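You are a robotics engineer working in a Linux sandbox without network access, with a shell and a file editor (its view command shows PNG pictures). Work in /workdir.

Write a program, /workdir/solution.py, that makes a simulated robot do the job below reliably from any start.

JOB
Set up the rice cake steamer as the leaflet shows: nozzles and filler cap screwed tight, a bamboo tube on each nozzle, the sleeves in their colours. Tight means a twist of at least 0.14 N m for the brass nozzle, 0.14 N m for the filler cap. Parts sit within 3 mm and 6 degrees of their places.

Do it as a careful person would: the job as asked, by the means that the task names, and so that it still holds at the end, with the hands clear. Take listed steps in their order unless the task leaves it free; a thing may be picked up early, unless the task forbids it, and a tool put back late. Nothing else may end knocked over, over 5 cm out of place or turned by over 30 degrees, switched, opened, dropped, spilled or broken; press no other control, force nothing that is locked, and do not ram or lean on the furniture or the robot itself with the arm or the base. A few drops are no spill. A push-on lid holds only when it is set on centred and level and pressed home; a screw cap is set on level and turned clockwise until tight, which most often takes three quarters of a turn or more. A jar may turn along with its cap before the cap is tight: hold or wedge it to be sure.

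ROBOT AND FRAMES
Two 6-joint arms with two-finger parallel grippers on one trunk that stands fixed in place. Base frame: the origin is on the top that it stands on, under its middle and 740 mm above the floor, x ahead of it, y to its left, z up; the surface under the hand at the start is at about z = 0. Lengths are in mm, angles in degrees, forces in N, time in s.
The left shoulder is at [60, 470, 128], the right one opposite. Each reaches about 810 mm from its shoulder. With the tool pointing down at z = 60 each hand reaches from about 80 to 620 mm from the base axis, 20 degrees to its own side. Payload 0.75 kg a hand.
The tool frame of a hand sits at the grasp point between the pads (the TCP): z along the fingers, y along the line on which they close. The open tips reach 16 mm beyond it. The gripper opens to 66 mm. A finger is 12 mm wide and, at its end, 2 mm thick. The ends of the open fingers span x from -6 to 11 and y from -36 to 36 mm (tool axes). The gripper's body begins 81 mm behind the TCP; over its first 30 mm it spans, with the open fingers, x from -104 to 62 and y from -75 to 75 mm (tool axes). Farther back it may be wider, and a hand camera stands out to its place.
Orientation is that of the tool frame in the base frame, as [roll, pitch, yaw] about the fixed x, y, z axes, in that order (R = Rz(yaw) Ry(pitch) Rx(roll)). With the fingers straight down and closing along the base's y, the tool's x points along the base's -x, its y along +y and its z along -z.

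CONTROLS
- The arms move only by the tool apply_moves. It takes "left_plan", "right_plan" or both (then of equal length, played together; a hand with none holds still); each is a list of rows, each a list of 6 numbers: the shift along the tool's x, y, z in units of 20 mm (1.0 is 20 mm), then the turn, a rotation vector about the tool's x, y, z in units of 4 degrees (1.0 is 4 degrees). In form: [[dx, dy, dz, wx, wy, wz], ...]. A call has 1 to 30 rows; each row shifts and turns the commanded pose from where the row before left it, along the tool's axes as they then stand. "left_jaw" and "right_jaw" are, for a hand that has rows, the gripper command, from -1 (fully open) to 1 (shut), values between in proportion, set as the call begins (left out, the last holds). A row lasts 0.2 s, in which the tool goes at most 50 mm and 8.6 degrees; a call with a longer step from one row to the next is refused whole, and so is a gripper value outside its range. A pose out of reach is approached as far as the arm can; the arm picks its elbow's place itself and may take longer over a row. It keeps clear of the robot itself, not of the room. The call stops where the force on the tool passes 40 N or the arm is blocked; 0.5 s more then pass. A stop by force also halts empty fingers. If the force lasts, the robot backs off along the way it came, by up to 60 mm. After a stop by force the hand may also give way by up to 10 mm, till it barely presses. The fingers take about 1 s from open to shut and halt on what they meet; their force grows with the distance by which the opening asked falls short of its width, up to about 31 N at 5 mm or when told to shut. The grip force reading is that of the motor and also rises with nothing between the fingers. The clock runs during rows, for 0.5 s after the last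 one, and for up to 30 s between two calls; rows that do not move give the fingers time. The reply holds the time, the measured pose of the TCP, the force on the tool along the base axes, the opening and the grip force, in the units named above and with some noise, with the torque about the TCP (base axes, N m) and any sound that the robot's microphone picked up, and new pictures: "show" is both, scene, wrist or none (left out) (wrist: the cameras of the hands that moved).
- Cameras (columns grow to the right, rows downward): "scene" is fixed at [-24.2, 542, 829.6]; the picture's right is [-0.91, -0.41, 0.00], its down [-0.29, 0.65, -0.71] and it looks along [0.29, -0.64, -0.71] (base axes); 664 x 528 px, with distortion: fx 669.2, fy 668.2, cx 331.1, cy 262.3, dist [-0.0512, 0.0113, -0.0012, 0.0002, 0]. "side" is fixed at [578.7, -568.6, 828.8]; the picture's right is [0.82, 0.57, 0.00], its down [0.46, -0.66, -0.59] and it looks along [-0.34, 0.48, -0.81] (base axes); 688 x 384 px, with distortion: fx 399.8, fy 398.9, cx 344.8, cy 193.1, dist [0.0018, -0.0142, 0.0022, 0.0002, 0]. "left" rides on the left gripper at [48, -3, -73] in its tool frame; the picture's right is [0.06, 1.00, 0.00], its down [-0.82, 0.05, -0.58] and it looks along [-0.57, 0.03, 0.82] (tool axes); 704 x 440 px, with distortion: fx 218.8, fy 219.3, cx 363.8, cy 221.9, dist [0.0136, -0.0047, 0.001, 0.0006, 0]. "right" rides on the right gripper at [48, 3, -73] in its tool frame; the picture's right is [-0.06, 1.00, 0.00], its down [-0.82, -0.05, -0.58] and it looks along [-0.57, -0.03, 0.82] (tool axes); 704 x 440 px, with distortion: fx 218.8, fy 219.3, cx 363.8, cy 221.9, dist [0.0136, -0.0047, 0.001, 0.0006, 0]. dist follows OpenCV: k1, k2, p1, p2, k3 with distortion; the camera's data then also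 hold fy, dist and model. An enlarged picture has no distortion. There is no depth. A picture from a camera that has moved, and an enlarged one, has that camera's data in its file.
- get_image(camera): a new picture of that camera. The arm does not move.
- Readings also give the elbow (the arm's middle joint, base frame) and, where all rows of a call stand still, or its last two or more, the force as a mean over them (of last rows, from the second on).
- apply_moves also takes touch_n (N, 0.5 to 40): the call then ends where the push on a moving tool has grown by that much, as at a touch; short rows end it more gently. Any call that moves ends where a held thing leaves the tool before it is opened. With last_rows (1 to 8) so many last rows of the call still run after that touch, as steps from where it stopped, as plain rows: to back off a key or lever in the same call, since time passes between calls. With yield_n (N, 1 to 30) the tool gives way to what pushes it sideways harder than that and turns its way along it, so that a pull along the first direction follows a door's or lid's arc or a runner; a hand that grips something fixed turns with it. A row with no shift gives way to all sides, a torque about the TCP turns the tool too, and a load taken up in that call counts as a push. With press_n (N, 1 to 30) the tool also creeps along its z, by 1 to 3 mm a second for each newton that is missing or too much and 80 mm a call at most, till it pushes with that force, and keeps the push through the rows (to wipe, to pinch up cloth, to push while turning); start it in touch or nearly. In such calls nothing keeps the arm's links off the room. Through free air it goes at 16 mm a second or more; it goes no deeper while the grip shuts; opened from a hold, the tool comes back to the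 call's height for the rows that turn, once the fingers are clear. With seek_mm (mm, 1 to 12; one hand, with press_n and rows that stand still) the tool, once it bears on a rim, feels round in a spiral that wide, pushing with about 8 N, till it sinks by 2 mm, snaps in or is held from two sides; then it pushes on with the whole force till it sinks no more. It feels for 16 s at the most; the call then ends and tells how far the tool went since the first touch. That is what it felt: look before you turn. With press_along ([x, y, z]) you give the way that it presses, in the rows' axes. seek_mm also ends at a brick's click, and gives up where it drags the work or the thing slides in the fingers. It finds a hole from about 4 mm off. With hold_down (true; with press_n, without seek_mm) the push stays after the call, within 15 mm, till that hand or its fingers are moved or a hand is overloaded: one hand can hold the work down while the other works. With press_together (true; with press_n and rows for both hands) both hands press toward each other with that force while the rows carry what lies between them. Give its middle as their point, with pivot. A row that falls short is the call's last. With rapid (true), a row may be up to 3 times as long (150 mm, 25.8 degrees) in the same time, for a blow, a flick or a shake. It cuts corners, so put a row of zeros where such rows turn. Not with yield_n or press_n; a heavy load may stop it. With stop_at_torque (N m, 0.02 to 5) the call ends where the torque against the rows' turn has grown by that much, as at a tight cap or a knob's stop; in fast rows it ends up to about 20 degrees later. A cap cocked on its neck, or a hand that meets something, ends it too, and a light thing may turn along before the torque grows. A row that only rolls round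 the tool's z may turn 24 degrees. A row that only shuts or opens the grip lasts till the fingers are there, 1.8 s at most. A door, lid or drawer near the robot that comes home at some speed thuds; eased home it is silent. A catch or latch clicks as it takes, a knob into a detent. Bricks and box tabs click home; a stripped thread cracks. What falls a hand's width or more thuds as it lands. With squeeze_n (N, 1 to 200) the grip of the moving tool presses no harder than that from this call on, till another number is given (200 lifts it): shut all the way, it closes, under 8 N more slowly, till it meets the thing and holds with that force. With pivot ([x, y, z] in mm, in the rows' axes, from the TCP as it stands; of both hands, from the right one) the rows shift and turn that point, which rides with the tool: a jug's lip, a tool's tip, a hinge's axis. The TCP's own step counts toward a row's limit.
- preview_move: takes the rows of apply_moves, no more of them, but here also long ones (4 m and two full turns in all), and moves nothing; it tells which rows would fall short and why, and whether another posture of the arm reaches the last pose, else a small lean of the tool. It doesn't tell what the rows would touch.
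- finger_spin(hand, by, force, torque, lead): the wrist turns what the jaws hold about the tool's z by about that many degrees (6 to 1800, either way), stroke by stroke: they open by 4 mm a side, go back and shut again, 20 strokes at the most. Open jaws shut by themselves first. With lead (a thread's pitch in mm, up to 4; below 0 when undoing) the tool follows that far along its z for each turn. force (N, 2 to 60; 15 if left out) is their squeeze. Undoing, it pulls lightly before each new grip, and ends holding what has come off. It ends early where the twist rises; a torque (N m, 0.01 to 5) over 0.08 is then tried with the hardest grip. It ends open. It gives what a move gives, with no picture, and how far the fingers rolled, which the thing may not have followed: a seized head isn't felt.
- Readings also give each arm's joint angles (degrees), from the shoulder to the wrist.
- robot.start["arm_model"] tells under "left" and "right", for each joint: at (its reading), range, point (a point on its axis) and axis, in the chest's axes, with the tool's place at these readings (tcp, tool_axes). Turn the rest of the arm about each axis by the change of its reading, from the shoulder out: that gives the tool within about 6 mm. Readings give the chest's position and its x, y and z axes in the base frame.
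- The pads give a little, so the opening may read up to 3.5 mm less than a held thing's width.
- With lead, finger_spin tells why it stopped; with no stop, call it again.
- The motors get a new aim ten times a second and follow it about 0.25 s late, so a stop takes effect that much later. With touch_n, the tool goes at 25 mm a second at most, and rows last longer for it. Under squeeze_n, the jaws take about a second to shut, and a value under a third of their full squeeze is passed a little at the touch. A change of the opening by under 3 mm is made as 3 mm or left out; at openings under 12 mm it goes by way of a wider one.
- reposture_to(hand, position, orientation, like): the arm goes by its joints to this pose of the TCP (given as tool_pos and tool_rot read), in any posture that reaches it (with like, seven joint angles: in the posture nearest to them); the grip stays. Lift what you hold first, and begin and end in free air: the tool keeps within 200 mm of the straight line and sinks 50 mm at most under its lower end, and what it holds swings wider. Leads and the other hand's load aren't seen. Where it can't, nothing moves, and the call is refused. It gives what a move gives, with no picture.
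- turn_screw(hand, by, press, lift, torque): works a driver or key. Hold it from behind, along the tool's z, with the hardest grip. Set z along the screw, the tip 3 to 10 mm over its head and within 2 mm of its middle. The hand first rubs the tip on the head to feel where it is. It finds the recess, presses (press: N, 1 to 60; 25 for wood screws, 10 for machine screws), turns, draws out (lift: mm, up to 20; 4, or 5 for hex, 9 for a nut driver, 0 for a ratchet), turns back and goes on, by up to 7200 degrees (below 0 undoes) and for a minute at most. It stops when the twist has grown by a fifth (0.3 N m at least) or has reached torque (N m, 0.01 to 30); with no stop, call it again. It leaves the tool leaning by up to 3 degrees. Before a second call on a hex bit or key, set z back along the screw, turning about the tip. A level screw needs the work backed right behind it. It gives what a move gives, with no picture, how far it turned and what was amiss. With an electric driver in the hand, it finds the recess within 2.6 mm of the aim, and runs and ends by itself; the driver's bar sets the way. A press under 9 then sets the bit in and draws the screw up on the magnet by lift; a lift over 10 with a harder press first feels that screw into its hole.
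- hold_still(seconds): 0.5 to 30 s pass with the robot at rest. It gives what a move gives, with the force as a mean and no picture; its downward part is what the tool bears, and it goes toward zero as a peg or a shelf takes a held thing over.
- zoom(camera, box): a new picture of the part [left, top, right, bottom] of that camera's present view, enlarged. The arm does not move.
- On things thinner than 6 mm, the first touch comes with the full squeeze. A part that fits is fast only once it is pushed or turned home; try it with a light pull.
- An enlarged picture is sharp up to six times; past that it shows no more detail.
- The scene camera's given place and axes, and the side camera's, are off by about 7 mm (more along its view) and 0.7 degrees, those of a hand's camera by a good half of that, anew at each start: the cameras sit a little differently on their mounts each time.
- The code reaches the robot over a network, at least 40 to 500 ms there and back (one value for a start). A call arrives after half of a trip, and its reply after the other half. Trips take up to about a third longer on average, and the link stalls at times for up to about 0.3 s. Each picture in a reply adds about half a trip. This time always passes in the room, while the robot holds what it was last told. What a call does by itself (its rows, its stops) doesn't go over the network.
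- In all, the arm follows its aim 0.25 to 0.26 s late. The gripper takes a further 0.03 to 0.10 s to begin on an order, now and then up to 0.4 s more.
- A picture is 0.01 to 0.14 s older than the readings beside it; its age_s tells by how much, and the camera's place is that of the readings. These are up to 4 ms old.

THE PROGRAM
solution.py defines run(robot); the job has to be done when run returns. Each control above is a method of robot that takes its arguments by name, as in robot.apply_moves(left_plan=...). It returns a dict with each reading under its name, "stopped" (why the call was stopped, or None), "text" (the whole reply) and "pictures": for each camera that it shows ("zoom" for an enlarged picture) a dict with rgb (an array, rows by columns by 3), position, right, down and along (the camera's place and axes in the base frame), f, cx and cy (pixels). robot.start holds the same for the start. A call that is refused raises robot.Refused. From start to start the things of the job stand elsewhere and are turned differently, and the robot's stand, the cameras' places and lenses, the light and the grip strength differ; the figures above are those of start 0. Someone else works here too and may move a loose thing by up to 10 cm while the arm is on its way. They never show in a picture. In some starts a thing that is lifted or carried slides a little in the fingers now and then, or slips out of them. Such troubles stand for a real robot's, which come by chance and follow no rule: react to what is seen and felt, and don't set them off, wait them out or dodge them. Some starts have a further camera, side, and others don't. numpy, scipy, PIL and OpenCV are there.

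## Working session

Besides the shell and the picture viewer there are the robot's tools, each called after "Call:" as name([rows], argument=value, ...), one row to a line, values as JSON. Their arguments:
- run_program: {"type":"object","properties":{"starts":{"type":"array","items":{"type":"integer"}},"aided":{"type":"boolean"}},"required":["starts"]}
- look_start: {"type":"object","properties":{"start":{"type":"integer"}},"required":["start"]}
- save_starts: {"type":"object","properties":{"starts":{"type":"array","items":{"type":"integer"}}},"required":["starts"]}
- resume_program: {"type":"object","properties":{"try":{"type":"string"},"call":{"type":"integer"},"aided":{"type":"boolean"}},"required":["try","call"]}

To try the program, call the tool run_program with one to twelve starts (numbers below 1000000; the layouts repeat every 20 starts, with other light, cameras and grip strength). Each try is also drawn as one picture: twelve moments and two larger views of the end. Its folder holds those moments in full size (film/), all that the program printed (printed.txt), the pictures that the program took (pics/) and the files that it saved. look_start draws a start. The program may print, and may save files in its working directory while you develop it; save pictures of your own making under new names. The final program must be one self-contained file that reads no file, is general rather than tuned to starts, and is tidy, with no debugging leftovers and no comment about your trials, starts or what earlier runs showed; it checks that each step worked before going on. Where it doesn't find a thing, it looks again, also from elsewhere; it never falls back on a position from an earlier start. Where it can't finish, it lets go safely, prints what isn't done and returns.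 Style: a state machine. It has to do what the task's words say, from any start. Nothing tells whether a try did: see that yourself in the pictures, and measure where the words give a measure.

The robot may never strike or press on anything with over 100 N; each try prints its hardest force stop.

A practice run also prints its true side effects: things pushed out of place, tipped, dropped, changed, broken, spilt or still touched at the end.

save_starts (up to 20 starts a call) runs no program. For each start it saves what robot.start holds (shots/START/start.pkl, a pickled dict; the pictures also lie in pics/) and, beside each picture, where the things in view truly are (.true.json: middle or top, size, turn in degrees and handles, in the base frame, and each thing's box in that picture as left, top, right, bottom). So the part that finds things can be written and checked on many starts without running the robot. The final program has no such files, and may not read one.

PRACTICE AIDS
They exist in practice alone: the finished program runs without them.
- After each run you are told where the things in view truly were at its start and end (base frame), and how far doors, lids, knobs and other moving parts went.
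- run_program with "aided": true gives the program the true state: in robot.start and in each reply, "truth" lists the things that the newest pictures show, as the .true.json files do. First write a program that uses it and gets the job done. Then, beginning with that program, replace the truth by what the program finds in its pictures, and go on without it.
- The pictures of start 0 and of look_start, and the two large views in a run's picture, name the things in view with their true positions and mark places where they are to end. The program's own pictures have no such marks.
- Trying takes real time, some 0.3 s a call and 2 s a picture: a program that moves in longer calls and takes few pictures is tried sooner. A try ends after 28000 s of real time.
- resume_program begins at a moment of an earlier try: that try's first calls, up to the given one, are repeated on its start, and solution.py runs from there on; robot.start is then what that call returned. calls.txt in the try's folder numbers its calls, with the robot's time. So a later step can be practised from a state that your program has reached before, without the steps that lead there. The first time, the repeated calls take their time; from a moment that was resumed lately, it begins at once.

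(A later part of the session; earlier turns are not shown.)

```bash
cd /workdir && cat src/30*.py src/40*.py
```

```text
# ---------------------------------------------------------------- shapes of the things

# The boiler's frame stands on the table under its middle; x points away from the filler.
SITES = np.array([(13.5, 50.4, 0), (52.15, 0, 0), (13.5, -50.4, 0), (-48.15, 0, 0)])
FILLER = 3
STUD_TOP = 89.0
LID = Solid([(0, 77.2), (80.7, 77.2), (81.8, 76.3), (85.0, 69.6), (0, 69.5)])
STUD = Solid([(0, 89), (2.74, 89, BORE), (4.7, 89), (5, 88.5), (5, 86.5), (5.7, 86), (5.7, 78.6), (0, 78.6)], BRASS)
NECK = Solid([(0, 89), (7.8, 89, BORE), (9.8, 89), (10.7, 87.4), (10.7, 77.9), (0, 77.9)], BRASS)
BOILER_PIVOT = np.array([0, 0, 80.0])
BARE_BOILER = [(LID, np.zeros(3))] + [(NECK if site == FILLER else STUD, SITES[site]) for site in range(4)]

# The leaflet's drawing of the boiler from above, in the boiler's axes; how it leans and how high its middle is.
DRAWN_SITES = 0.595 * SITES
DRAWING = [(Solid([(0, 0.1), (radius, 0.1), (radius, 0), (0, 0)], kind), centre) for radius, kind, centre
           in zip((51, 11.1, 11.1, 11.1, 11.1), (DARK, ANY, ANY, ANY, DARK), [np.zeros(3), *DRAWN_SITES])]
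DRAWING_POSE = pose(about_y(-60 * DEG), (0, 0, 66))

# A part's frame lies in the middle of its foot.
SHAPES = {
    "cap": Solid([(0, 19.5), (17.8, 19.5, ANY), (18.6, 17.5), (18.6, 2), (18, 0), (0, 0)]),
    "nozzle": Solid([(0, 36.5), (4, 36.5, BORE), (8.8, 36.5, ANY), (10.6, 33.1), (10.6, 15.4), (14.9, 15.4, ANY),
                     (15.2, 14.4), (15.2, 0), (0, 0)]),
    "tube": Solid([(0, 110), (10.8, 110, RICE), (14.2, 110, ANY), (15.3, 107.8), (15.3, 37.6), (17.6, 37.5),
                   (17.6, 35.7), (15.3, 34.7), (15.3, 1), (14.3, 0), (0, 0)]),
    "sleeve": Solid([(17.5, 0), (16, 1.5), (16, 38.5), (17.5, 40), (18.9, 40), (20.4, 38.5), (20.4, 1.5), (18.9, 0),
                     (17.5, 0)], hollow=16),
    "stud": STUD,
    "neck": NECK,
}
# What there is of each kind and colour: how many, and the least and the most of their tint.
STOCK = {("cap", None): (1, (-0.6, -0.3), (0.35, 0.45)),
         ("nozzle", None): (3, (-0.15, 0.45), (0.6, 2.0)),
         ("tube", None): (3, (0.0, 0.05), (0.6, 0.95)),
         ("sleeve", "red"): (1, (0.65, -0.3), (1.6, 0.75)),
         ("sleeve", "yellow"): (1, (0.1, 0.85), (0.65, 2.0)),
         ("sleeve", "green"): (1, (-0.9, 0.25), (0.1, 1.2))}
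# How a fallen part lies: its tilt, the height of its middle, and by what steps it is turned when it is looked for.
LYING = {"cap": (90, 18.6, range(0, 360, 20)), "nozzle": (107, 14.0, range(0, 360, 20)),
         "tube": (92, 17.0, range(0, 360, 6)), "sleeve": (90, 20.4, range(0, 180, 15))}
# How high a mounted part's foot stands, and how high it is when it meets what it goes on.
SEATS = {"cap": 77.7, "nozzle": 77.8, "tube": 93.4, "sleeve": 130.6}
RIMS = {"cap": STUD_TOP, "nozzle": STUD_TOP, "tube": 114.5, "sleeve": 203.4}
THREAD_START, THREAD_PITCH = 85.0, 2.0

# The hand, in the tool frame, with y counted outward from a pad.
PINCH = np.array([1.0, 0, 11.0])
FINGERTIPS = np.array([3.5, 0, 14.7])
FINGER_HULL = np.array([(8.8, 0, 14.7), (-1.7, 0, 14.7), (19, 4.5, -33), (19, 23, -33), (28, 5, -45), (28, 26, -47),
                        (-27, 5, -47), (-27, 26, -47), (-22, 23, -33), (26, 5, -66), (26, 26, -66), (-20, 5, -66)])
FINGER_EDGES = [((8.8, 0, 14.7), (-1.7, 0, 14.7), (0, -1, 0)), ((8.8, 0, 14.7), (11.4, 6, 1.7), (1, 0, 0.3)),
                ((-1.7, 0, 14.7), (-7.8, 1.8, -0.3), (0, -1, 0))]
# Spheres (x, y, z, radius) that fill a finger and the rest of the hand.
FINGER_SPHERES = np.array([(3.5, 1, 10, 5), (-3, 4, 0, 5), (6, 4, 0, 5), (-8, 8, -12, 7), (8, 8, -12, 7),
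                           (-13, 12, -25, 9), (10, 12, -25, 9), (-16, 15, -43, 12), (16, 15, -45, 12),
                           (-9, 16, -62, 14), (9, 16, -62, 14)])
PALM_SPHERES = np.array([(x, y, -86, 17) for x in (-10, 10) for y in (-62, -37, -12, 12, 37, 62)]
                        + [(52, 0, -81, 12), (32, 0, -87, 10), (-90, 8, -115, 27), (-90, -8, -115, 27),
                           (-55, 0, -125, 18), (-8, 0, -122, 36), (0, 0, -165, 38), (0, 0, -200, 42)])


def resting(kind, spots, fallen):
    """The poses of a part that stands, or lies, on one of these spots."""
    slope, height, yaws = LYING[kind]
    frames = [pose(about_z(yaw * DEG) @ about_y(slope * DEG), UP * height) @ shift(0, 0, -SHAPES[kind].high / 2)
              for yaw in yaws] if fallen else [np.eye(4)]
    return [shift(*spot) @ frame for spot in spots for frame in frames]


def both_fingers(points, opening):
    """Points of one finger, for the left and the right one."""
    return [(np.asarray(points, float) + [0, opening / 2, 0]) * [1, side, 1] for side in (1, -1)]


def finger_wire(opening):
    starts, ends, outward = zip(*FINGER_EDGES)
    columns = both_fingers(starts, opening), both_fingers(ends, opening), both_fingers(outward, 0)
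    return [(Wire(list(zip(*map(np.concatenate, columns)))), np.zeros(3))]
# ---------------------------------------------------------------- the arms

FULL_OPENING = 66.0
JOINT_STIFFNESS = np.array([200, 190, 260, 100, 170, 55]) * 1e3     # N mm for each radian
# A joint's friction, and the torque that holds it up besides: in N mm, and how they grow with each mm of reach.
JOINT_FRICTION = np.array([(380, 600, 1450, 110, 290, 40), (0, 3.65, 0, 0, 0, 0)])
JOINT_LOAD = np.array([(0, -300, -100, 0, 0, 0), (0, -0.55, 0, 0, 0, 0)])


class Link:
    """Makes the calls to the robot and keeps its newest readings."""

    def __init__(self, robot):
        self.robot, self.readings = robot, robot.start

    def call(self, control, **arguments):
        try:
            reply = getattr(self.robot, control)(**arguments)
        except self.robot.Refused as refusal:
            raise Setback(f"{control} was refused: {refusal}") from None
        if "left_tool_pos" in reply:
            self.readings = reply
        return reply


class Arm:
    """One arm. Joint angles are as the motors read them; poses are true ones, by the calibrated errors."""

    def __init__(self, link, name):
        self.link, self.name = link, name
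        self.side = 1 if name == "left" else -1
        self.shoulder = np.array([60.0, 470.0 * self.side, 128.0])
        right, along = unit(np.array([(0.059 * self.side, 0.9983, 0), (-0.5743, 0.034 * self.side, 0.8179)]))
        down = unit(np.cross(along, right))
        self.mount = pose(np.array([np.cross(down, along), down, along]).T, (47.7, -3.0 * self.side, -74.15))
        self.rest = joints_for(self.shoulder, pose(pointing(-self.side * 20 * DEG), (250, self.side * 400, 320)))
        self.lens = link.robot.start["pictures"][name]
        self.errors = np.zeros(15)      # joint offsets, twist of the camera on its mount, shift of the base
        self.held = None

    def reading(self, name):
        return self.link.readings[f"{self.name}_{name}"]

    @property
    def opening(self):
        return self.reading("opening")

    @property
    def joints(self):
        roll, pitch, yaw = np.radians(self.reading("tool_rot"))
        tool = pose(about_z(yaw) @ about_y(pitch) @ turn([roll, 0, 0]), self.reading("tool_pos"))
        return joints_for(self.shoulder, tool)

    @property
    def tool(self):
        return self.chain(self.joints)[0]

    @property
    def aim(self):
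        """Where the motors are told to go, going by the torques that they bring up."""
        joints, force = self.joints, np.array(self.reading("force"))
        tool, points, axes = chain(self.shoulder, joints)
        torques = np.r_[np.cross(axes, points[3] - points)[:3] @ force, axes[3:] @ self.reading("ft_torque") * 1e3]
        torques += np.cross(axes, tool[:3, 3] - points[3]) @ UP * max(0, force[2] - 7)
        return joints - torques / JOINT_STIFFNESS

    def lead(self, joints, way=0.0, force=0.0):
        """How far the aim has to be ahead of the joints to move them that way and to press down with the force."""
        tool, points, axes = chain(self.shoulder, joints)
        reach = np.array([1, np.hypot(*((points[3] + tool[:3, 3]) / 2 - self.shoulder)[:2])])
        torques = reach @ JOINT_LOAD + reach @ JOINT_FRICTION * np.clip(way / (0.1 * DEG), -1, 1)
        return (torques - force * np.cross(axes, place(tool, PINCH) - points) @ UP) / JOINT_STIFFNESS

    @property
    def eye(self):
        """The camera's pose in the tool frame."""
        return nudge(self.errors[6:12], self.mount[:3, 3]) @ self.mount

    def chain(self, joints):
        return chain(self.shoulder + self.errors[12:], joints + self.errors[:6])

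    def solve(self, tool):
        """Joint angles that put the tool at this pose, or None."""
        joints = joints_for(self.shoulder + self.errors[12:], tool) - self.errors[:6]
        return joints if (joints > JOINT_LOW).all() and (joints < JOINT_HIGH).all() else None

    def spheres(self, joints, opening):
        """Spheres that fill the hand, what it holds and the forearm."""
        tool, points, _ = self.chain(joints)
        centres = [*both_fingers(FINGER_SPHERES[:, :3], opening), PALM_SPHERES[:, :3]]
        radii = [FINGER_SPHERES[:, 3], FINGER_SPHERES[:, 3], PALM_SPHERES[:, 3]]
        forearm = np.c_[np.linspace(points[3], points[2], 6)[1:], np.full(5, 42.0)]
        return np.r_[np.c_[place(tool, np.concatenate(centres)), np.concatenate(radii)], forearm]

    def picture(self, target=None, radius=0.0):
        """A picture from the hand's camera, enlarged to show this radius around the target."""
        width, height = self.lens["rgb"].shape[1::-1]
        if target is None:
            return self.view_of(self.link.call("get_image", camera=self.name)["pictures"][self.name])
        local = place(inverse(self.tool @ self.eye), target)
        depth = max(local[2], 20.0)
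        rows = np.clip(self.lens["f"] * radius * np.linalg.norm(local) / depth ** 2, height / 12, height / 2)
        half = np.array([rows * width / height, rows])
        middle = np.array([self.lens["cx"], self.lens["cy"]]) + self.lens["f"] * local[:2] / depth
        middle = np.clip(middle, half, [width, height] - half)
        box = [int(round(edge)) for edge in np.r_[middle - half, middle + half]]
        return self.view_of(self.link.call("zoom", camera=self.name, box=box)["pictures"]["zoom"])

    def view_of(self, picture):
        view = View(picture)
        view.joints = joints_for(self.shoulder, view.pose @ inverse(self.mount))
        view.tool = self.chain(view.joints)[0]
        view.pose = view.tool @ self.eye
        for finger in both_fingers(FINGER_HULL, self.opening):
            view.mask(place(view.tool, finger), 2 + view.f / 100)
        return view

    def rows_through(self, aims, pace):
        """The steps, as twists in tool axes, that take the motors' aim through these joint angles."""
        aims = [self.aim, *aims]
        rows, before = [], chain(self.shoulder, aims[0])[0]
        for start, end in zip(aims, aims[1:]):
            samples = [chain(self.shoulder, joints)[0] for joints in np.linspace(start, end, 7)]
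            steps = np.array([twist_of(inverse(a) @ b) for a, b in zip(samples, samples[1:])]) * 6
            longest = max(np.linalg.norm(steps[:, 3:], axis=1).max() / 44,
                          np.linalg.norm(steps[:, :3], axis=1).max() / (8 * DEG))
            for joints in np.linspace(start, end, int(longest / pace) + 2)[1:]:
                after = chain(self.shoulder, joints)[0]
                rows.append(twist_of(inverse(before) @ after))
                before = after
        return rows

    def play(self, aims, pace=1.0, opening=None):
        """Takes the aim through these joint angles, and gives the arm time to come to rest."""
        rows = self.rows_through(aims, pace) + [np.zeros(6)] * (2 if pace > 0.5 else 1)
        for first in range(0, len(rows), 30):
            self.send(rows[first:first + 30], opening)

    def send(self, twists, opening=None, **options):
        """One call with a row for each twist. Tells whether it ended at the torque asked for."""
        options[f"{self.name}_plan"] = [[*map(float, twist[3:] / 20), *map(float, twist[:3] / (4 * DEG))]
                                        for twist in twists]
        if opening is not None:
            options[f"{self.name}_jaw"] = float(np.clip(1 - 2 * opening / FULL_OPENING, -1, 1))
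        stopped = self.link.call("apply_moves", **options)["stopped"]
        if stopped and not ("stop_at_torque" in options and "torque" in stopped):
            raise (Blocked if "force" in stopped else Setback)(f"the {self.name} arm {stopped.split(';')[0]}")
        return bool(stopped)

    def set_jaws(self, opening):
        self.send([np.zeros(6)], opening)

    def reach(self, tool):
        joints = self.solve(tool)
        if joints is None:
            raise Setback(f"out of the {self.name} arm's reach")
        return joints

    def above(self, tool, rise):
        """Joint angles that put the tool this much higher, and nearer to the shoulder if it can't reach there."""
        back = unit((self.shoulder - tool[:3, 3]) * [1, 1, 0])
        for way in range(0, 120, 8):
            joints = self.solve(shift(*UP * rise + back * way) @ tool)
            if joints is not None and joints[2] > 33 * DEG:
                return joints
        raise Setback(f"out of the {self.name} arm's reach")

    def glide(self, goal, pace=0.15, force=0.0):
        """Moves in a straight line, with the aim ahead by the joints' play, and presses down there with this force."""
        start, joints = self.tool, self.joints
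        twist = twist_of(goal @ inverse(start), start[:3, 3])
        count = int(np.linalg.norm(twist[3:]) / 20) + 1
        path = [joints] + [self.reach(nudge(twist * (i + 1) / count, start[:3, 3]) @ start) for i in range(count)]
        aims = [end + self.lead(end, end - before, force) for before, end in zip(path, path[1:])]
        take_up = [] if force else [joints + self.lead(joints, path[1] - joints)]
        self.play(take_up + aims, pace)

    def miss(self, goal, point):
        """How far a point that rides with the tool is from where the goal would put it."""
        return place(self.tool, point) - place(goal, point)

    def settle(self, goal, point, tolerance, tries=6):
        """Comes down on the goal until that point lies within the tolerance of it, seen from above."""
        for _ in range(tries):
            self.glide(goal)
            miss = self.miss(goal, point)
            if np.hypot(*miss[:2]) < tolerance and abs(miss[2]) < 1.5:
                break

    def ease(self, force):
        """Only presses down with this force, and twists as before."""
        self.play([np.r_[(self.joints + self.lead(self.joints, force=force))[:5], self.aim[5]]], 0.5)

    def roll(self, angle, step, **options):
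        """Turns about the tool's axis, following the thread if it holds something."""
        count = int(abs(angle) / step) + 1
        sink = THREAD_PITCH * angle / (2 * np.pi) if self.held else 0.0
        return self.send([np.array([0, 0, angle, 0, 0, sink]) / count] * count + [np.zeros(6)], **options)

    def twist(self):
        """The torque with which the wrist turns clockwise, in N m."""
        return -np.dot(self.reading("ft_torque"), chain(self.shoulder, self.joints)[0][:3, 2])

    def let_go(self, opening):
        """Stops pushing, but not twisting, and opens."""
        self.ease(0.0)
        self.set_jaws(opening)


class Calibration:
    """Estimates an arm's errors and the boiler's place from sightings of the boiler and of the fingertips."""

    SPREAD = np.r_[np.array([1, 1, 1, 2.5, 3, 3]) * DEG, np.full(3, 0.4 * DEG), np.full(3, 5.0), np.full(3, 1.5)]
    FLOOR = np.diag(np.r_[np.full(3, 0.08 * DEG), np.full(3, 0.3)] ** 2)

    def __init__(self, arms, boiler):
        self.arms = arms
        self.place = np.r_[heading(boiler), boiler[:2, 3]]
        self.sightings = []     # (arm, joints, boiler's pose in the camera, covariance)
        self.fingertips = {}    # for each arm, their middle in the camera's frame
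        self.covariance = np.diag(np.r_[self.SPREAD, self.SPREAD, 0.2, 20, 20] ** 2)

    @property
    def boiler(self):
        return pose(about_z(self.place[0]), (*self.place[1:], 0))

    def slopes(self, arm, joints):
        """How the boiler's seen twist, less its own, changes with each unknown."""
        tool, points, axes = arm.chain(joints)
        axes = np.r_[axes, tool[:3, :3].T]
        points = np.r_[points, [place(tool, arm.mount[:3, 3])] * 3]
        slopes, first = np.zeros((6, 33)), 15 * self.arms.index(arm)
        slopes[:, first:first + 9] = np.c_[axes, np.cross(axes, place(self.boiler, BOILER_PIVOT) - points)].T
        slopes[3:, first + 9:first + 15] = np.c_[tool[:3, :3], np.eye(3)]
        slopes[2:5, 30:] = -np.eye(3)
        return slopes

    def mismatch(self, arm, joints, local):
        seen = arm.chain(joints)[0] @ arm.eye @ local
        return twist_of(seen @ inverse(self.boiler), place(self.boiler, BOILER_PIVOT))

    def doubt(self, arm, joints):
        """Covariance of where the boiler will appear from this posture."""
        slopes = self.slopes(arm, joints)
        return slopes @ self.covariance @ slopes.T + self.FLOOR

    def add_sighting(self, arm, view, fit):
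        """Takes a fit of the boiler in, unless it contradicts the others."""
        axes = np.kron(np.eye(2), fit.pose[:3, :3])
        noise = axes @ np.linalg.inv(fit.information + 1e-6 * np.eye(6)) @ axes.T + self.FLOOR
        local = inverse(view.pose) @ fit.pose
        error = self.mismatch(arm, view.joints, local)
        if error @ np.linalg.solve(noise + self.doubt(arm, view.joints), error) > 50:
            return False
        self.sightings.append((arm, view.joints, local, noise))
        self.update()
        return True

    def update(self):
        prior = np.r_[self.SPREAD, self.SPREAD, 1.0, 300, 300] ** -2.0
        for _ in range(4):
            normal, pull = np.diag(prior), prior * np.r_[self.arms[0].errors, self.arms[1].errors, np.zeros(3)]
            terms = [(self.slopes(arm, joints), self.mismatch(arm, joints, local), noise)
                     for arm, joints, local, noise in self.sightings]
            for arm, middle in self.fingertips.items():
                slopes, first = np.zeros((3, 33)), 15 * self.arms.index(arm)
                slopes[:, first + 6:first + 12] = np.c_[np.cross(np.eye(3), arm.eye[:3, :3] @ middle).T, np.eye(3)]
                terms.append((slopes, place(arm.eye, middle) - FINGERTIPS, 0.3 ** 2 * np.eye(3)))
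            for slopes, error, noise in terms:
                weighted = slopes.T @ np.linalg.inv(noise)
                normal += weighted @ slopes
                pull += weighted @ error
            self.covariance = np.linalg.inv(normal)
            step = self.covariance @ pull
            for arm, part in zip(self.arms, (step[:15], step[15:30])):
                arm.errors = arm.errors - part
            self.place = self.place - step[30:]
```

```bash
cd /workdir && cat src/50*.py
```

```text
# ---------------------------------------------------------------- what stands where, and ways between it

# Upright columns (x, y, radius, top) that enclose the camera pole and the arms' bases.
FIXTURES = [(0, 0, 52, 50), (0, 0, 38, 105), (-25, 0, 35, 900)] + [
    (x, side * 470, radius, top) for side in (1, -1) for x, radius, top in ((60, 102, 22), (60, 65, 175), (-80, 62, 65))]
TABLE_SIDES = 600.0
LEAFLET_TOP, LOOSE_TOP, TRAY_TOP = 265.0, 115.0, 20.0


@dataclass(eq=False)
class Part:
    kind: str
    pose: np.ndarray
    colour: str = None
    site: int = None            # where on the boiler it sits
    seat: float = 0.0           # how high its foot is there
    fast: bool = False          # whether it was screwed tight, or pushed or slid all the way
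    done: bool = False          # whether it was then seen in its place
    unseen: int = 0             # how many looks in a row did not find it there
    grip: np.ndarray = None     # its pose in the tool frame while it is held

    def __str__(self):
        return f"the {self.colour} sleeve" if self.colour else f"the {self.kind}"

    @property
    def shape(self):
        return SHAPES[self.kind]

    @property
    def body(self):
        return [(self.shape, np.zeros(3))]

    @property
    def centre(self):
        """Its middle in its own frame."""
        return UP * (self.shape.low + self.shape.high) / 2

    @property
    def middle(self):
        return place(self.pose, self.centre)

    @property
    def fallen(self):
        return is_fallen(self.pose)

    @property
    def top(self):
        return max(column[3] for column in self.columns())

    def rest_at(self, frame):
        """Takes this pose, set upright or, if it has fallen, spun about its axis till its y is level."""
        spin = np.arctan2(-frame[2, 1], -frame[2, 0])
        self.pose = frame @ pose(about_z(spin)) if is_fallen(frame) else upright(frame)

    def spheres(self, frame):
        """Spheres that stay within its ends and reach its widest radius."""
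        shape = self.shape
        inset = min(shape.radius, shape.high / 2)
        axis = np.outer(np.linspace(inset, shape.high - inset, int(shape.high / 25) + 1), UP)
        centres = (axis[:, None] + circle(6) * (shape.radius - inset)).reshape(-1, 3)
        return np.c_[place(frame, centres), np.full(len(centres), inset)]

    def columns(self):
        if self.fallen:
            return [(x, y, radius, z + radius) for x, y, z, radius in self.spheres(self.pose)]
        return [(*self.middle[:2], self.shape.radius, self.pose[2, 3] + self.shape.high)]


class Scene:
    """The things found so far, and how near an arm comes to them."""

    def __init__(self, arms):
        self.arms = arms
        self.parts = []
        self.boiler = None
        self.boiler_origin = None   # where it stood before a hand moved it
        self.boiler_astray = False  # whether it has to be looked for
        self.vacated = []           # level places from which parts were taken
        self.drawing = None         # pose of the leaflet's drawing from above
        self.last_seen = None       # where a missing part was
        self.unrest = 0.0           # how freely other ways than the best are tried
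        self.random = np.random.default_rng(0)

    @property
    def floor(self):
        """How high the things may be whose places are not known."""
        return LEAFLET_TOP if self.drawing is None else LOOSE_TOP if self.missing() else TRAY_TOP

    def whim(self):
        """A random cost, so that what failed is not tried in the same way again."""
        return self.unrest * self.random.random()

    def nearest_arms(self, point):
        return sorted(self.arms, key=lambda arm: np.linalg.norm(point - arm.shoulder))

    def loose(self, kind, colour):
        return [part for part in self.parts if (part.kind, part.colour, part.site) == (kind, colour, None)]

    def missing(self):
        return [sort for sort, (count, *_) in STOCK.items()
                if sum((part.kind, part.colour) == sort for part in self.parts) < count]

    def forget(self, part):
        """Gives up a part's place: it has to be looked for."""
        self.parts.remove(part)
        self.last_seen, part.site = part.middle, None

    def note_fall(self, part, site):
        """A part that fell over its site is looked for there first."""
        if site is not None and span(part.middle, self.seat(site, part.kind)[:3, 3]) < 20:
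            part.site, part.seat, part.pose = site, SEATS[part.kind], self.seat(site, part.kind)
            part.fast, part.unseen = False, 1
        else:
            self.forget(part)

    def seat(self, site, kind):
        return self.boiler @ shift(*SITES[site] + UP * SEATS[kind])

    def mounted(self, site, kind=None):
        return [part for part in self.parts if part.site is not None and part.site == site and kind in (None, part.kind)]

    def misfit(self, part):
        """How far a mounted part is from its place, as a share of what is allowed."""
        local = inverse(self.seat(part.site, part.kind)) @ part.pose
        middle = UP * part.shape.high / 2
        off = np.maximum(place(local, middle) - middle, [-np.inf, -np.inf, 0])
        return max(np.linalg.norm(off) / 3, tilt(local) / (6 * DEG))

    def boiler_body(self, without=None):
        """The boiler with what is mounted on it, but for one site."""
        body = BARE_BOILER[:1]
        for site, (stud, offset) in enumerate(BARE_BOILER[1:]):
            if site != without:
                body += [(part.shape, offset + UP * part.seat) for part in self.mounted(site)] or [(stud, offset)]
        return body

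    def move_boiler(self, frame):
        for part in self.parts:
            if part.site is not None:
                part.pose = frame @ inverse(self.boiler) @ part.pose
        self.boiler = frame

    def columns(self, without=()):
        columns = list(FIXTURES)
        if self.boiler is not None:
            boiler = [(0, 0, 89, 78), (0, 84, 36, 66), (0, -84, 36, 66)]
            boiler += [(x, y, stud.radius, STUD_TOP) for stud, (x, y, _) in BARE_BOILER[1:]]
            columns += [(*place(self.boiler, (x, y, 0))[:2], radius, top) for x, y, radius, top in boiler]
        for part in self.parts:
            if part.grip is None and part not in without:
                columns += part.columns()
        return np.array(columns, float)

    def gauge(self, arm, opening=None, without=(), alone=False, floor=None):
        """A function that tells the arm's least clearance at given joint angles; if alone, as if empty and by itself."""
        columns, floor = self.columns(without), self.floor if floor is None else floor
        other = self.arms[1 - self.arms.index(arm)]
        neighbour = other.spheres(other.rest if alone else other.joints, FULL_OPENING)
        opening = arm.opening if opening is None else opening

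        def clearance(joints):
            spheres = arm.spheres(joints, opening)
            if arm.held and not alone:
                spheres = np.r_[arm.held.spheres(arm.chain(joints)[0] @ arm.held.grip), spheres]
            centres, radii = spheres[:, :3], spheres[:, 3]
            beside = np.linalg.norm(centres[:, None, :2] - columns[:, :2], axis=2) - columns[:, 2]
            above = centres[:, 2:] - columns[:, 3]
            gaps = np.where((beside > 0) & (above > 0), np.hypot(beside, above), np.maximum(beside, above)).min(1)
            apart = (np.linalg.norm(centres[:, None] - neighbour[:, :3], axis=2) - neighbour[:, 3]).min(1) - 25
            gaps = np.min([gaps, apart, TABLE_SIDES - abs(centres[:, 1]), centres[:, 2] - floor], axis=0)
            if self.drawing is not None:
                before = place(inverse(self.drawing), centres)[:, 2]
                gaps = np.minimum(gaps, np.maximum(before, centres[:, 2] - LEAFLET_TOP) - 10)
            return (gaps - radii).min()

        return clearance

    def in_sight(self, arm, joints, points, without=()):
        """Which points the hand's camera would see from this posture: steeply, past the fingers and unscreened."""
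        tool, links, _ = arm.chain(joints)
        camera = tool @ arm.eye
        x, y, depth = place(inverse(camera), points).T
        distance = np.linalg.norm(points - camera[:3, 3], axis=1)
        seen = ((abs(x) < 1.0 * depth) & (y < -0.08 * depth) & (y > -0.8 * depth) & (distance < 600)
                & (camera[2, 3] - points[:, 2] > 0.64 * distance))
        rays = points[seen, None] + np.linspace(0.01, 0.9, 22)[:, None] ** 1.5 * (camera[:3, 3] - points[seen, None])
        columns, limbs = self.columns(without), np.linspace(links[1:3], links[2:4], 7).reshape(-1, 3)
        beside = np.linalg.norm(rays[:, :, None, :2] - columns[:, :2], axis=3) - columns[:, 2]
        seen[seen] = ~(((beside < 0) & (rays[:, :, 2:] < columns[:, 3]))
                       .any((1, 2)) | (np.linalg.norm(rays[:, :, None] - limbs, axis=3) < 38).any((1, 2)))
        return seen

    def route(self, arm, goal, margin=18.0):
        """Postures to pass through, the last of them the goal, that keep clear of everything."""
        clearance, start = self.gauge(arm), arm.joints
        reach = np.array([550, 550, 400, 250, 250, 110])

        def length(a, b):
            return np.linalg.norm((a - b) * reach)

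        def free(a, b):
            stops = np.linspace(a, b, int(length(a, b) / 12) + 3)[1:-1]
            return all(clearance(joints) >= min(margin, *(gap + 0.08 * length(joints, end) for end, gap in ends))
                       for joints in self.random.permutation(stops))

        ends = [(end, clearance(end) - 2) for end in (start, goal)]
        if free(start, goal):
            return [goal]
        spread = np.array([0.25, 0.2, 0.2, 0.1, 0.15, 0.3])
        drawn_in = [np.r_[end[0], arm.rest[1:5], end[5]] for end in (start, goal, arm.rest)]
        for scale in (0.5, 1.0, 2.0):
            stops = (start + self.random.random((150, 1)) * (goal - start)
                     + scale * (self.random.normal(size=(150, 6)) * spread + [0, -0.25, 0, 0, 0.15, 0]))
            stops = [stop for stop in np.clip(stops, JOINT_LOW, JOINT_HIGH) if clearance(stop) > margin]
            stops = sorted(stops, key=lambda stop: length(start, stop) + length(stop, goal))[:60] + drawn_in
            outward = [stop for stop in stops if free(start, stop)]
            inward = [stop for stop in stops if free(stop, goal)]
            ways = sorted(itertools.product(outward, inward),
                          key=lambda way: length(start, way[0]) + length(*way) + length(way[1], goal))
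            for first, second in ways[:40]:
                if first is second:
                    return [first, goal]
                if free(first, second):
                    return [first, second, goal]
        raise Setback(f"no clear way for the {arm.name} arm")

    def travel(self, arm, goal, pace=1.0, opening=None):
        arm.play(self.route(arm, goal), pace, opening)

    def park(self, arm):
        if abs(arm.joints - arm.rest).max() > 5 * DEG:
            self.travel(arm, arm.rest, 0.7 if arm.held else 1.0)

    def make_way(self, arm):
        self.park(self.arms[1 - self.arms.index(arm)])
```

```bash
cd /workdir && cat src/60*.py
```

```text
# ---------------------------------------------------------------- finding the things

SIGHTLINE = about_y(-14 * DEG) @ UP     # along which the hand's camera sees well past the fingers, in tool axes
SQUARE = 48.0
GROUND = 2.0                            # between the table and the floors of the trays


def squares(xs, ys):
    """The middles of the squares that tile a stretch of the table."""
    return np.array(list(itertools.product(np.arange(*xs, SQUARE), np.arange(*ys, SQUARE), [0.0])))


def tint(rgb):
    """Red against green and green against blue, whatever the brightness."""
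    return -np.diff(np.log(np.asarray(rgb) + 4.0))


def level(frame):
    """The boiler's frame set upright on the table, its lid staying where it is."""
    return pose(about_z(heading(frame)), place(frame, BOILER_PIVOT) * [1, 1, 0])


def leeway(fallen, aside, up):
    """How far a loose part may be turned and shifted from where it is expected, along its own axes."""
    return [0.1, 0.08, 0.001, 6, aside, aside] if fallen else [0.003, 0.003, 0.001, aside, aside, up]


def fit_boiler(view, body, guess, reach, yaws):
    """Fits the lid, then the fittings on it, turned by any of these angles, and then the whole."""
    give = [0.08, 0.08, 0.05, 15, 15, 15]
    lid = locate(view, body[:1], [guess], give, reach, pivot=BOILER_PIVOT, level=False)
    spun = [aligned(lid.pose, guess) @ pose(about_z(yaw * DEG)) for yaw in yaws]
    fits = matches(view, body[1:], spun, give, 10, pivot=BOILER_PIVOT, count=5)
    return best_of([refine(view, body, fit.pose, give, pivot=BOILER_PIVOT) for fit in fits[:2]])


class Eyes:
    """Finds the things in the hands' pictures and keeps the scene up to date."""

    def __init__(self, scene):
        self.scene = scene

    def screens(self, without=(), mounted=True):
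        """The parts, which may hide what is looked at."""
        poses = {arm.held: arm.tool @ arm.held.grip for arm in self.scene.arms if arm.held}
        return [(part.shape, poses.get(part, part.pose)) for part in self.scene.parts
                if (mounted or part.site is None) and part not in without]

    def vantages(self, arm, target, distances, step=20):
        """Postures from which the camera looks at the target from these distances."""
        clearance, found = self.scene.gauge(arm, FULL_OPENING, alone=True), []
        for azimuth, lean, distance in itertools.product(range(0, 360, step), (-10, 5, 20, 35), distances):
            rotation = pointing(azimuth * DEG, lean * DEG)
            joints = arm.solve(pose(rotation, target - rotation @ (arm.eye[:3, 3] + distance * SIGHTLINE)))
            if joints is not None and strain(joints) < 3.5 and clearance(joints) > 28:
                found.append(joints)
        return found

    def go_and_see(self, arm, vantages, merit=lambda joints: 0.0):
        """Goes to the best of the vantages, the length of the way counting against it."""
        if not vantages:
            raise Setback(f"no vantage for the {arm.name} arm")
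        start = arm.joints
        self.scene.make_way(arm)
        best = max(vantages, key=lambda joints: merit(joints) - abs(joints - start).max() - 2 * self.scene.whim())
        self.scene.travel(arm, best, opening=None if arm.held else FULL_OPENING)

    def overviews(self, arms, targets):
        """Whole pictures from above these points, with the arms that took them."""
        for arm, target in itertools.product(arms, np.array(targets, float)):
            vantages = self.vantages(arm, target, (420, 480))
            if vantages:
                self.go_and_see(arm, vantages, lambda joints: -strain(joints))
                yield arm, arm.picture()

    def find_leaflet(self):
        """Finds the leaflet by its drawing of the boiler from above."""
        guesses = [shift(*square) @ DRAWING_POSE for square in squares((300, 750), (-450, 400))]
        give = [0.12, 0.05, 0.08, 15, 15, 15]
        for arm, view in self.overviews(self.scene.arms[::-1], [(480, -150, 60), (420, -300, 60), (480, 100, 60)]):
            for rough in matches(view, DRAWING, guesses, give, SQUARE / 2)[:2]:
                near = arm.picture(rough.pose[:3, 3], 85)
                fit = locate(near, DRAWING, [rough.pose], give, 12, level=False)
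                if fit.score > 0.65:
                    self.scene.drawing = fit.pose
                    return self.read_drawing(near, fit.pose)
        raise Setback("the leaflet is not to be seen")

    @staticmethod
    def read_drawing(view, frame):
        """The colour of the sleeve at each site: of the three rings the reddest, the greenest and the other."""
        rings = [place(frame, centre + 10.2 * circle(24)) for centre in DRAWN_SITES[:FILLER]]
        redness = [tint(np.median(view.colours(view.project(ring)), axis=0))[0] for ring in rings]
        return [("green", "yellow", "red")[rank] for rank in np.argsort(np.argsort(redness))]

    def find_boiler(self):
        """Finds the boiler, wherever it stands and however it is turned."""
        guesses = [shift(*square) for square in squares((100, 520), (-300, 320))]
        give, body = [0.06, 0.06, 0.1, 15, 15, 15], self.scene.boiler_body()
        for arm, view in self.overviews(self.scene.arms[::-1], [(270, -30, 80), (200, -100, 80), (300, 120, 80)]):
            for rough in matches(view, body[:1], guesses, give, SQUARE / 2, pivot=BOILER_PIVOT)[:2]:
                near = arm.picture(place(rough.pose, BOILER_PIVOT), 125)
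                fit = fit_boiler(near, body, rough.pose, 20, range(0, 360, 5))
                if fit.score > 0.7:
                    self.scene.boiler_astray = False
                    return self.scene.move_boiler(level(fit.pose))
        raise Setback("the boiler is not to be seen")

    def calibrate(self, arm, calibration):
        """Looks at the fingertips, and at the boiler from the postures that tell most about the arm's errors."""
        looks, failed = 0, []

        def merit(joints):
            return (np.linalg.slogdet(calibration.doubt(arm, joints))[1]
                    - 9 * sum(abs(joints - other).max() < 0.3 for other in failed))

        while looks < 5 or arm not in calibration.fingertips:
            if len(failed) > 3 or looks > 8:
                raise Setback(f"the {arm.name} arm could not be calibrated")
            middle = place(self.scene.boiler, BOILER_PIVOT)
            self.go_and_see(arm, self.vantages(arm, middle, (210, 270)), merit)
            if arm not in calibration.fingertips:
                self.sight_fingertips(arm, calibration)
            doubt = np.sqrt(np.diag(calibration.doubt(arm, arm.joints))[3:].max())
            view = arm.picture(middle, 130 if doubt > 3 else 100)
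            fit = fit_boiler(view, BARE_BOILER, self.scene.boiler, min(60, 8 + 3 * doubt), (-6, -3, 0, 3, 6))
            if fit.score > 0.7 and calibration.add_sighting(arm, view, fit):
                self.scene.boiler, looks = calibration.boiler, looks + 1
            else:
                failed.append(arm.joints)

    @staticmethod
    def sight_fingertips(arm, calibration):
        view = arm.picture(place(arm.tool, FINGERTIPS), 62)
        view.pose, view.masked[:] = arm.mount, 0
        guesses = [shift(*arm.mount[:3, 2] * depth) for depth in (-10, -5, 0, 5, 10)]
        fit = locate(view, finger_wire(arm.opening), guesses, [0.003] * 3 + [5] * 3, 13,
                     pivot=FINGERTIPS, level=False, count=8)
        if fit.score > 0.75:
            calibration.fingertips[arm] = place(inverse(arm.mount) @ fit.pose, FINGERTIPS)
            calibration.update()

    def haunts(self):
        """The squares on which a missing part may be, and how likely each one is."""
        scene, table = self.scene, squares((-70, 560), (-528, 540)) + GROUND * UP
        columns = scene.columns(scene.parts)
        free = (span(table[:, None], columns) > columns[:, 2] - SQUARE / 2).all(1)
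        spots = table[free & (place(inverse(scene.drawing), table)[:, 2] > -SQUARE / 2)]
        if scene.last_seen is None:
            return spots, np.exp(-span(spots, scene.boiler[:3, 3]) / 300)
        spots = np.r_[spots, squares((-48, 50), (-48, 50)) + place(scene.boiler, UP * LID.high)]
        return spots, np.exp(-span(spots, scene.last_seen) / 100)

    def search(self):
        """Looks over the table, first where the missing parts are likeliest, till none is missing."""
        scene = self.scene
        spots, chances = self.haunts()
        targets = [*itertools.product((40, 220, 400), (-380, -190, 0, 190, 380), [20.0]), spots[chances.argmax()]]
        stops = [(arm, joints, scene.in_sight(arm, joints, spots + 20 * UP)) for arm in scene.arms
                 for target in targets if target[1] * arm.side > -100
                 for joints in self.vantages(arm, np.array(target), (400,), step=45)]
        for _ in range(min(16, len(stops))):
            starts = {arm: arm.joints for arm in scene.arms}
            arm, joints, seen = stops.pop(np.argmax([chances @ seen / (3 + abs(joints - starts[arm]).max() + scene.whim())
                                                     for arm, joints, seen in stops]))
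            self.go_and_see(arm, [joints])
            view = arm.picture(place(arm.tool @ arm.eye, (0, -140, 400)), 220)
            shown = view.shows(view.project(spots + 20 * UP))
            likeliest = [] if scene.last_seen is None else spots[np.argsort(-chances * shown)[:32]]
            self.spot_parts(arm, view, spots[shown], likeliest)
            if not scene.missing():
                return
            chances[seen] *= 0.15
        scene.last_seen = scene.boiler[:3, 3]
        raise Setback("not to be seen: " + ", ".join(str(Part(kind, None, colour)) for kind, colour in scene.missing()))

    def spot_parts(self, arm, view, stands, falls):
        """Adds the missing parts that show standing, or fallen, on such spots and still look right when enlarged."""
        found = [(fit, Part(kind, fit.pose)) for kind in sorted({kind for kind, _ in self.scene.missing()})
                 for fit in self.fit_loose(view, kind, stands, falls, SQUARE / 2, 14)]
        for rough, part in sorted(found, key=lambda entry: -entry[0].score):
            if rough.score > (0.6 if part.fallen else 0.68) and self.is_missing(view, part):
                near = arm.picture(part.middle, part.shape.high / 2 + 25)
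                on_lid = span(part.middle, self.scene.boiler[:3, 3]) < LID.radius
                spot = [np.r_[part.middle[:2], LID.high if on_lid else GROUND]]
                fit = best_of(self.fit_loose(near, part.kind, spot, spot if len(falls) else [], 10, 6))
                part.rest_at(fit.pose)
                if fit.score > 0.7 and self.is_missing(near, part):
                    self.scene.parts.append(part)

    def fit_loose(self, view, kind, stands, falls, reach, count):
        part = Part(kind, None)
        return [fit for fallen, spots in enumerate([stands, falls])
                for fit in matches(view, part.body, resting(kind, spots, fallen), leeway(fallen, 10, 2), reach,
                                   self.screens() if len(spots) == 1 else (), part.centre, count=count)]

    def is_missing(self, view, part):
        """Whether a part is by itself and coloured like a missing one. It is given that one's colour."""
        if any(np.linalg.norm(other.middle - part.middle) < 28 for other in self.scene.parts):
            return False
        seen = tint(colour_of(view, part.shape, part.pose, self.screens()))
        for kind, colour in self.scene.missing():
            _, least, most = STOCK[kind, colour]
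            if kind == part.kind and (seen > least).all() and (seen < most).all():
                part.colour = colour
                return True
        return False

    def sight(self, arm, part, reach):
        """Finds a loose part exactly, within reach of where it was last seen."""
        view = arm.picture(part.middle, part.shape.high / 2 + 10 + reach)
        fit = locate(view, part.body, [part.pose], leeway(part.fallen, 20, 0.7), reach, self.screens([part]),
                     part.centre)
        if fit.score < 0.55 or np.linalg.norm(place(fit.pose, part.centre) - part.middle) > 1.5 * reach + part.fallen * 4:
            self.scene.forget(part)
            raise Setback(f"{part} is not where it was")
        part.rest_at(fit.pose)

    def sight_boiler(self, arm, site=None):
        """Finds the boiler exactly, going by all but what is at the site. Returns the picture."""
        scene = self.scene
        tallest = max([part.top for part in scene.parts if part.site is not None] + [STUD_TOP])
        view = arm.picture(place(scene.boiler, UP * (20 + 0.6 * tallest)), 75 + tallest / 3)
        screens = self.screens(mounted=False) + [(part.shape, part.pose) for part in scene.mounted(site)]
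        arguments = view, scene.boiler_body(site)
        give = [0.004, 0.004, 0.02, 4, 4, 1.5]
        fit = refine(*arguments, level(scene.boiler), give, screens, BOILER_PIVOT)
        for enough, yaws in ((0.8, range(-6, 7, 3)), (0.7, range(-36, 37, 4))):
            if fit.score < enough:
                spun = [level(scene.boiler) @ pose(about_z(yaw * DEG)) for yaw in yaws]
                fit = best_of([fit, locate(*arguments, spun, give, 20, screens, BOILER_PIVOT, count=5)])
        if fit.score < 0.58:
            scene.boiler_astray = True
            raise Setback("the boiler is not where it was")
        scene.move_boiler(fit.pose)
        return view

    def sight_held(self, arm):
        """Measures how the part lies in the fingers."""
        part, pivot = arm.held, UP * pinch_height(arm.held.grip)
        view = arm.picture(place(arm.tool @ part.grip, UP * min(part.shape.high / 2, 25)), part.shape.high / 2 + 24)
        guess, give = view.tool @ part.grip, [0.006, 0.04, 0.001, 3, 1, 3]
        fit = refine(view, part.body, guess, give, pivot=pivot, reaches=(16, 10, 7, 5, 3, 2))
        for enough, swings, sinks in ((0.8, range(-20, 21, 5), (-7, 0)), (0.6, range(-48, 49, 6), (-28, -14, 0))):
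            if fit.score < enough:
                slid = [guess @ nudge(np.array([0, swing * DEG, 0, 0, 0, 0]), pivot) @ shift(0, 0, sink)
                        for swing in swings for sink in sinks]
                fit = best_of([fit, locate(view, part.body, slid, give, 9, pivot=pivot, level=False, count=8)])
        if fit.score < 0.5:
            raise Setback(f"{part} is not to be made out in the fingers")
        part.grip = aligned(inverse(view.tool) @ fit.pose, part.grip)

    def sight_seat(self, arm, site, kind):
        """The pose at which a part of this kind will sit at the site, as seen from close by."""
        below = max(self.scene.mounted(site), key=lambda part: part.seat, default=None)
        shape, foot = (below.shape, below.seat) if below else (NECK if site == FILLER else STUD, 0.0)
        guess = below.pose if kind == "sleeve" else self.scene.boiler @ shift(*SITES[site] + UP * foot)
        view = arm.picture(place(guess, UP * (shape.high - 10)), 45 if kind == "sleeve" else 25)
        give = 0.015 if kind == "sleeve" else 0.001
        fit = refine(view, [(shape, np.zeros(3))], guess, [give, give, 0.001, 1, 1, 0.5], self.screens([below]),
                     UP * shape.low, (12, 8, 5, 3, 2))
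        return (fit.pose if fit.score > 0.5 else guess) @ shift(0, 0, SEATS[kind] - foot)

    def follow(self, arm, part):
        """Finds a part on the boiler from between the fingers; the boiler has moved as that part has."""
        view = arm.picture(part.middle, part.shape.high / 2 + 22)
        fit = locate(view, part.body, [part.pose], [0.003, 0.003, 0.001, 4, 4, 0.5], 6, self.screens([part]))
        if fit.score < 0.45:
            raise Setback(f"{part} is not to be made out on the boiler")
        moved = shift(*(fit.pose - part.pose)[:2, 3], 0)
        frame = moved @ part.pose
        self.scene.move_boiler(moved @ self.scene.boiler)
        part.pose = frame

    def inspect(self, arm, part):
        """Measures from aside how a part sits on the boiler, and a sleeve's tube too. Returns what was measured."""
        scene, height = self.scene, part.shape.high
        marks = place(part.pose, np.outer([max(0.1 * height, 92 - part.seat), height], UP))

        def merit(joints):
            sightline = unit(place(arm.chain(joints)[0], arm.eye[:3, 3]) - part.middle)
            return (2 * scene.in_sight(arm, joints, marks, scene.mounted(part.site)).sum()
                    - 8 * max(0, sightline[2] - 0.8) - 0.3 * strain(joints))

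        between = (part.middle + place(scene.boiler, BOILER_PIVOT)) / 2
        self.go_and_see(arm, self.vantages(arm, between, (200, 250)), merit)
        view = self.sight_boiler(arm, part.site)
        parts = [*scene.mounted(part.site, "tube"), part] if part.kind == "sleeve" else [part]
        for each in parts:
            each.unseen = 0 if self.measure(view, each) else each.unseen + 1
            if each.unseen:
                for other in scene.mounted(each.site) if each.unseen > 1 else []:
                    if other.seat >= each.seat:
                        scene.forget(other)
                raise Setback(f"{each} is not to be seen on the boiler")
        return parts

    def measure(self, view, part):
        """Fits a part at its site, however high and askew it sits. Tells whether it is there."""
        scene, screens = self.scene, self.screens([part])
        seat = scene.seat(part.site, part.kind)
        if part.kind == "sleeve":
            seat = scene.mounted(part.site, "tube")[0].pose @ shift(0, 0, SEATS["sleeve"] - SEATS["tube"])
        give, pivot = [0.05, 0.05, 0.001, 0.7, 0.7, 3], 10 * UP
        heights = np.arange(0, RIMS[part.kind] - SEATS[part.kind], 3.0)
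        fit = best_of([refine(view, part.body, seat @ shift(0, 0, z), give, screens, pivot) for z in heights[:2]])
        if fit.score < 0.8:
            rings = range({"tube": 4, "sleeve": 0}.get(part.kind, 2))
            leans = np.concatenate([np.zeros((1, 3))] + [circle(6 * ring + 6) * (ring + 1) * 2 * DEG for ring in rings])
            guesses = [seat @ nudge(np.r_[lean, UP * z], pivot) for lean in leans for z in heights]
            fit = best_of([fit, locate(view, part.body, guesses, give, 0.5, screens, pivot, count=6)])
        if fit.score > 0.62:
            part.pose, part.seat = fit.pose, (inverse(scene.boiler) @ fit.pose)[2, 3]
        return fit.score > 0.62
```

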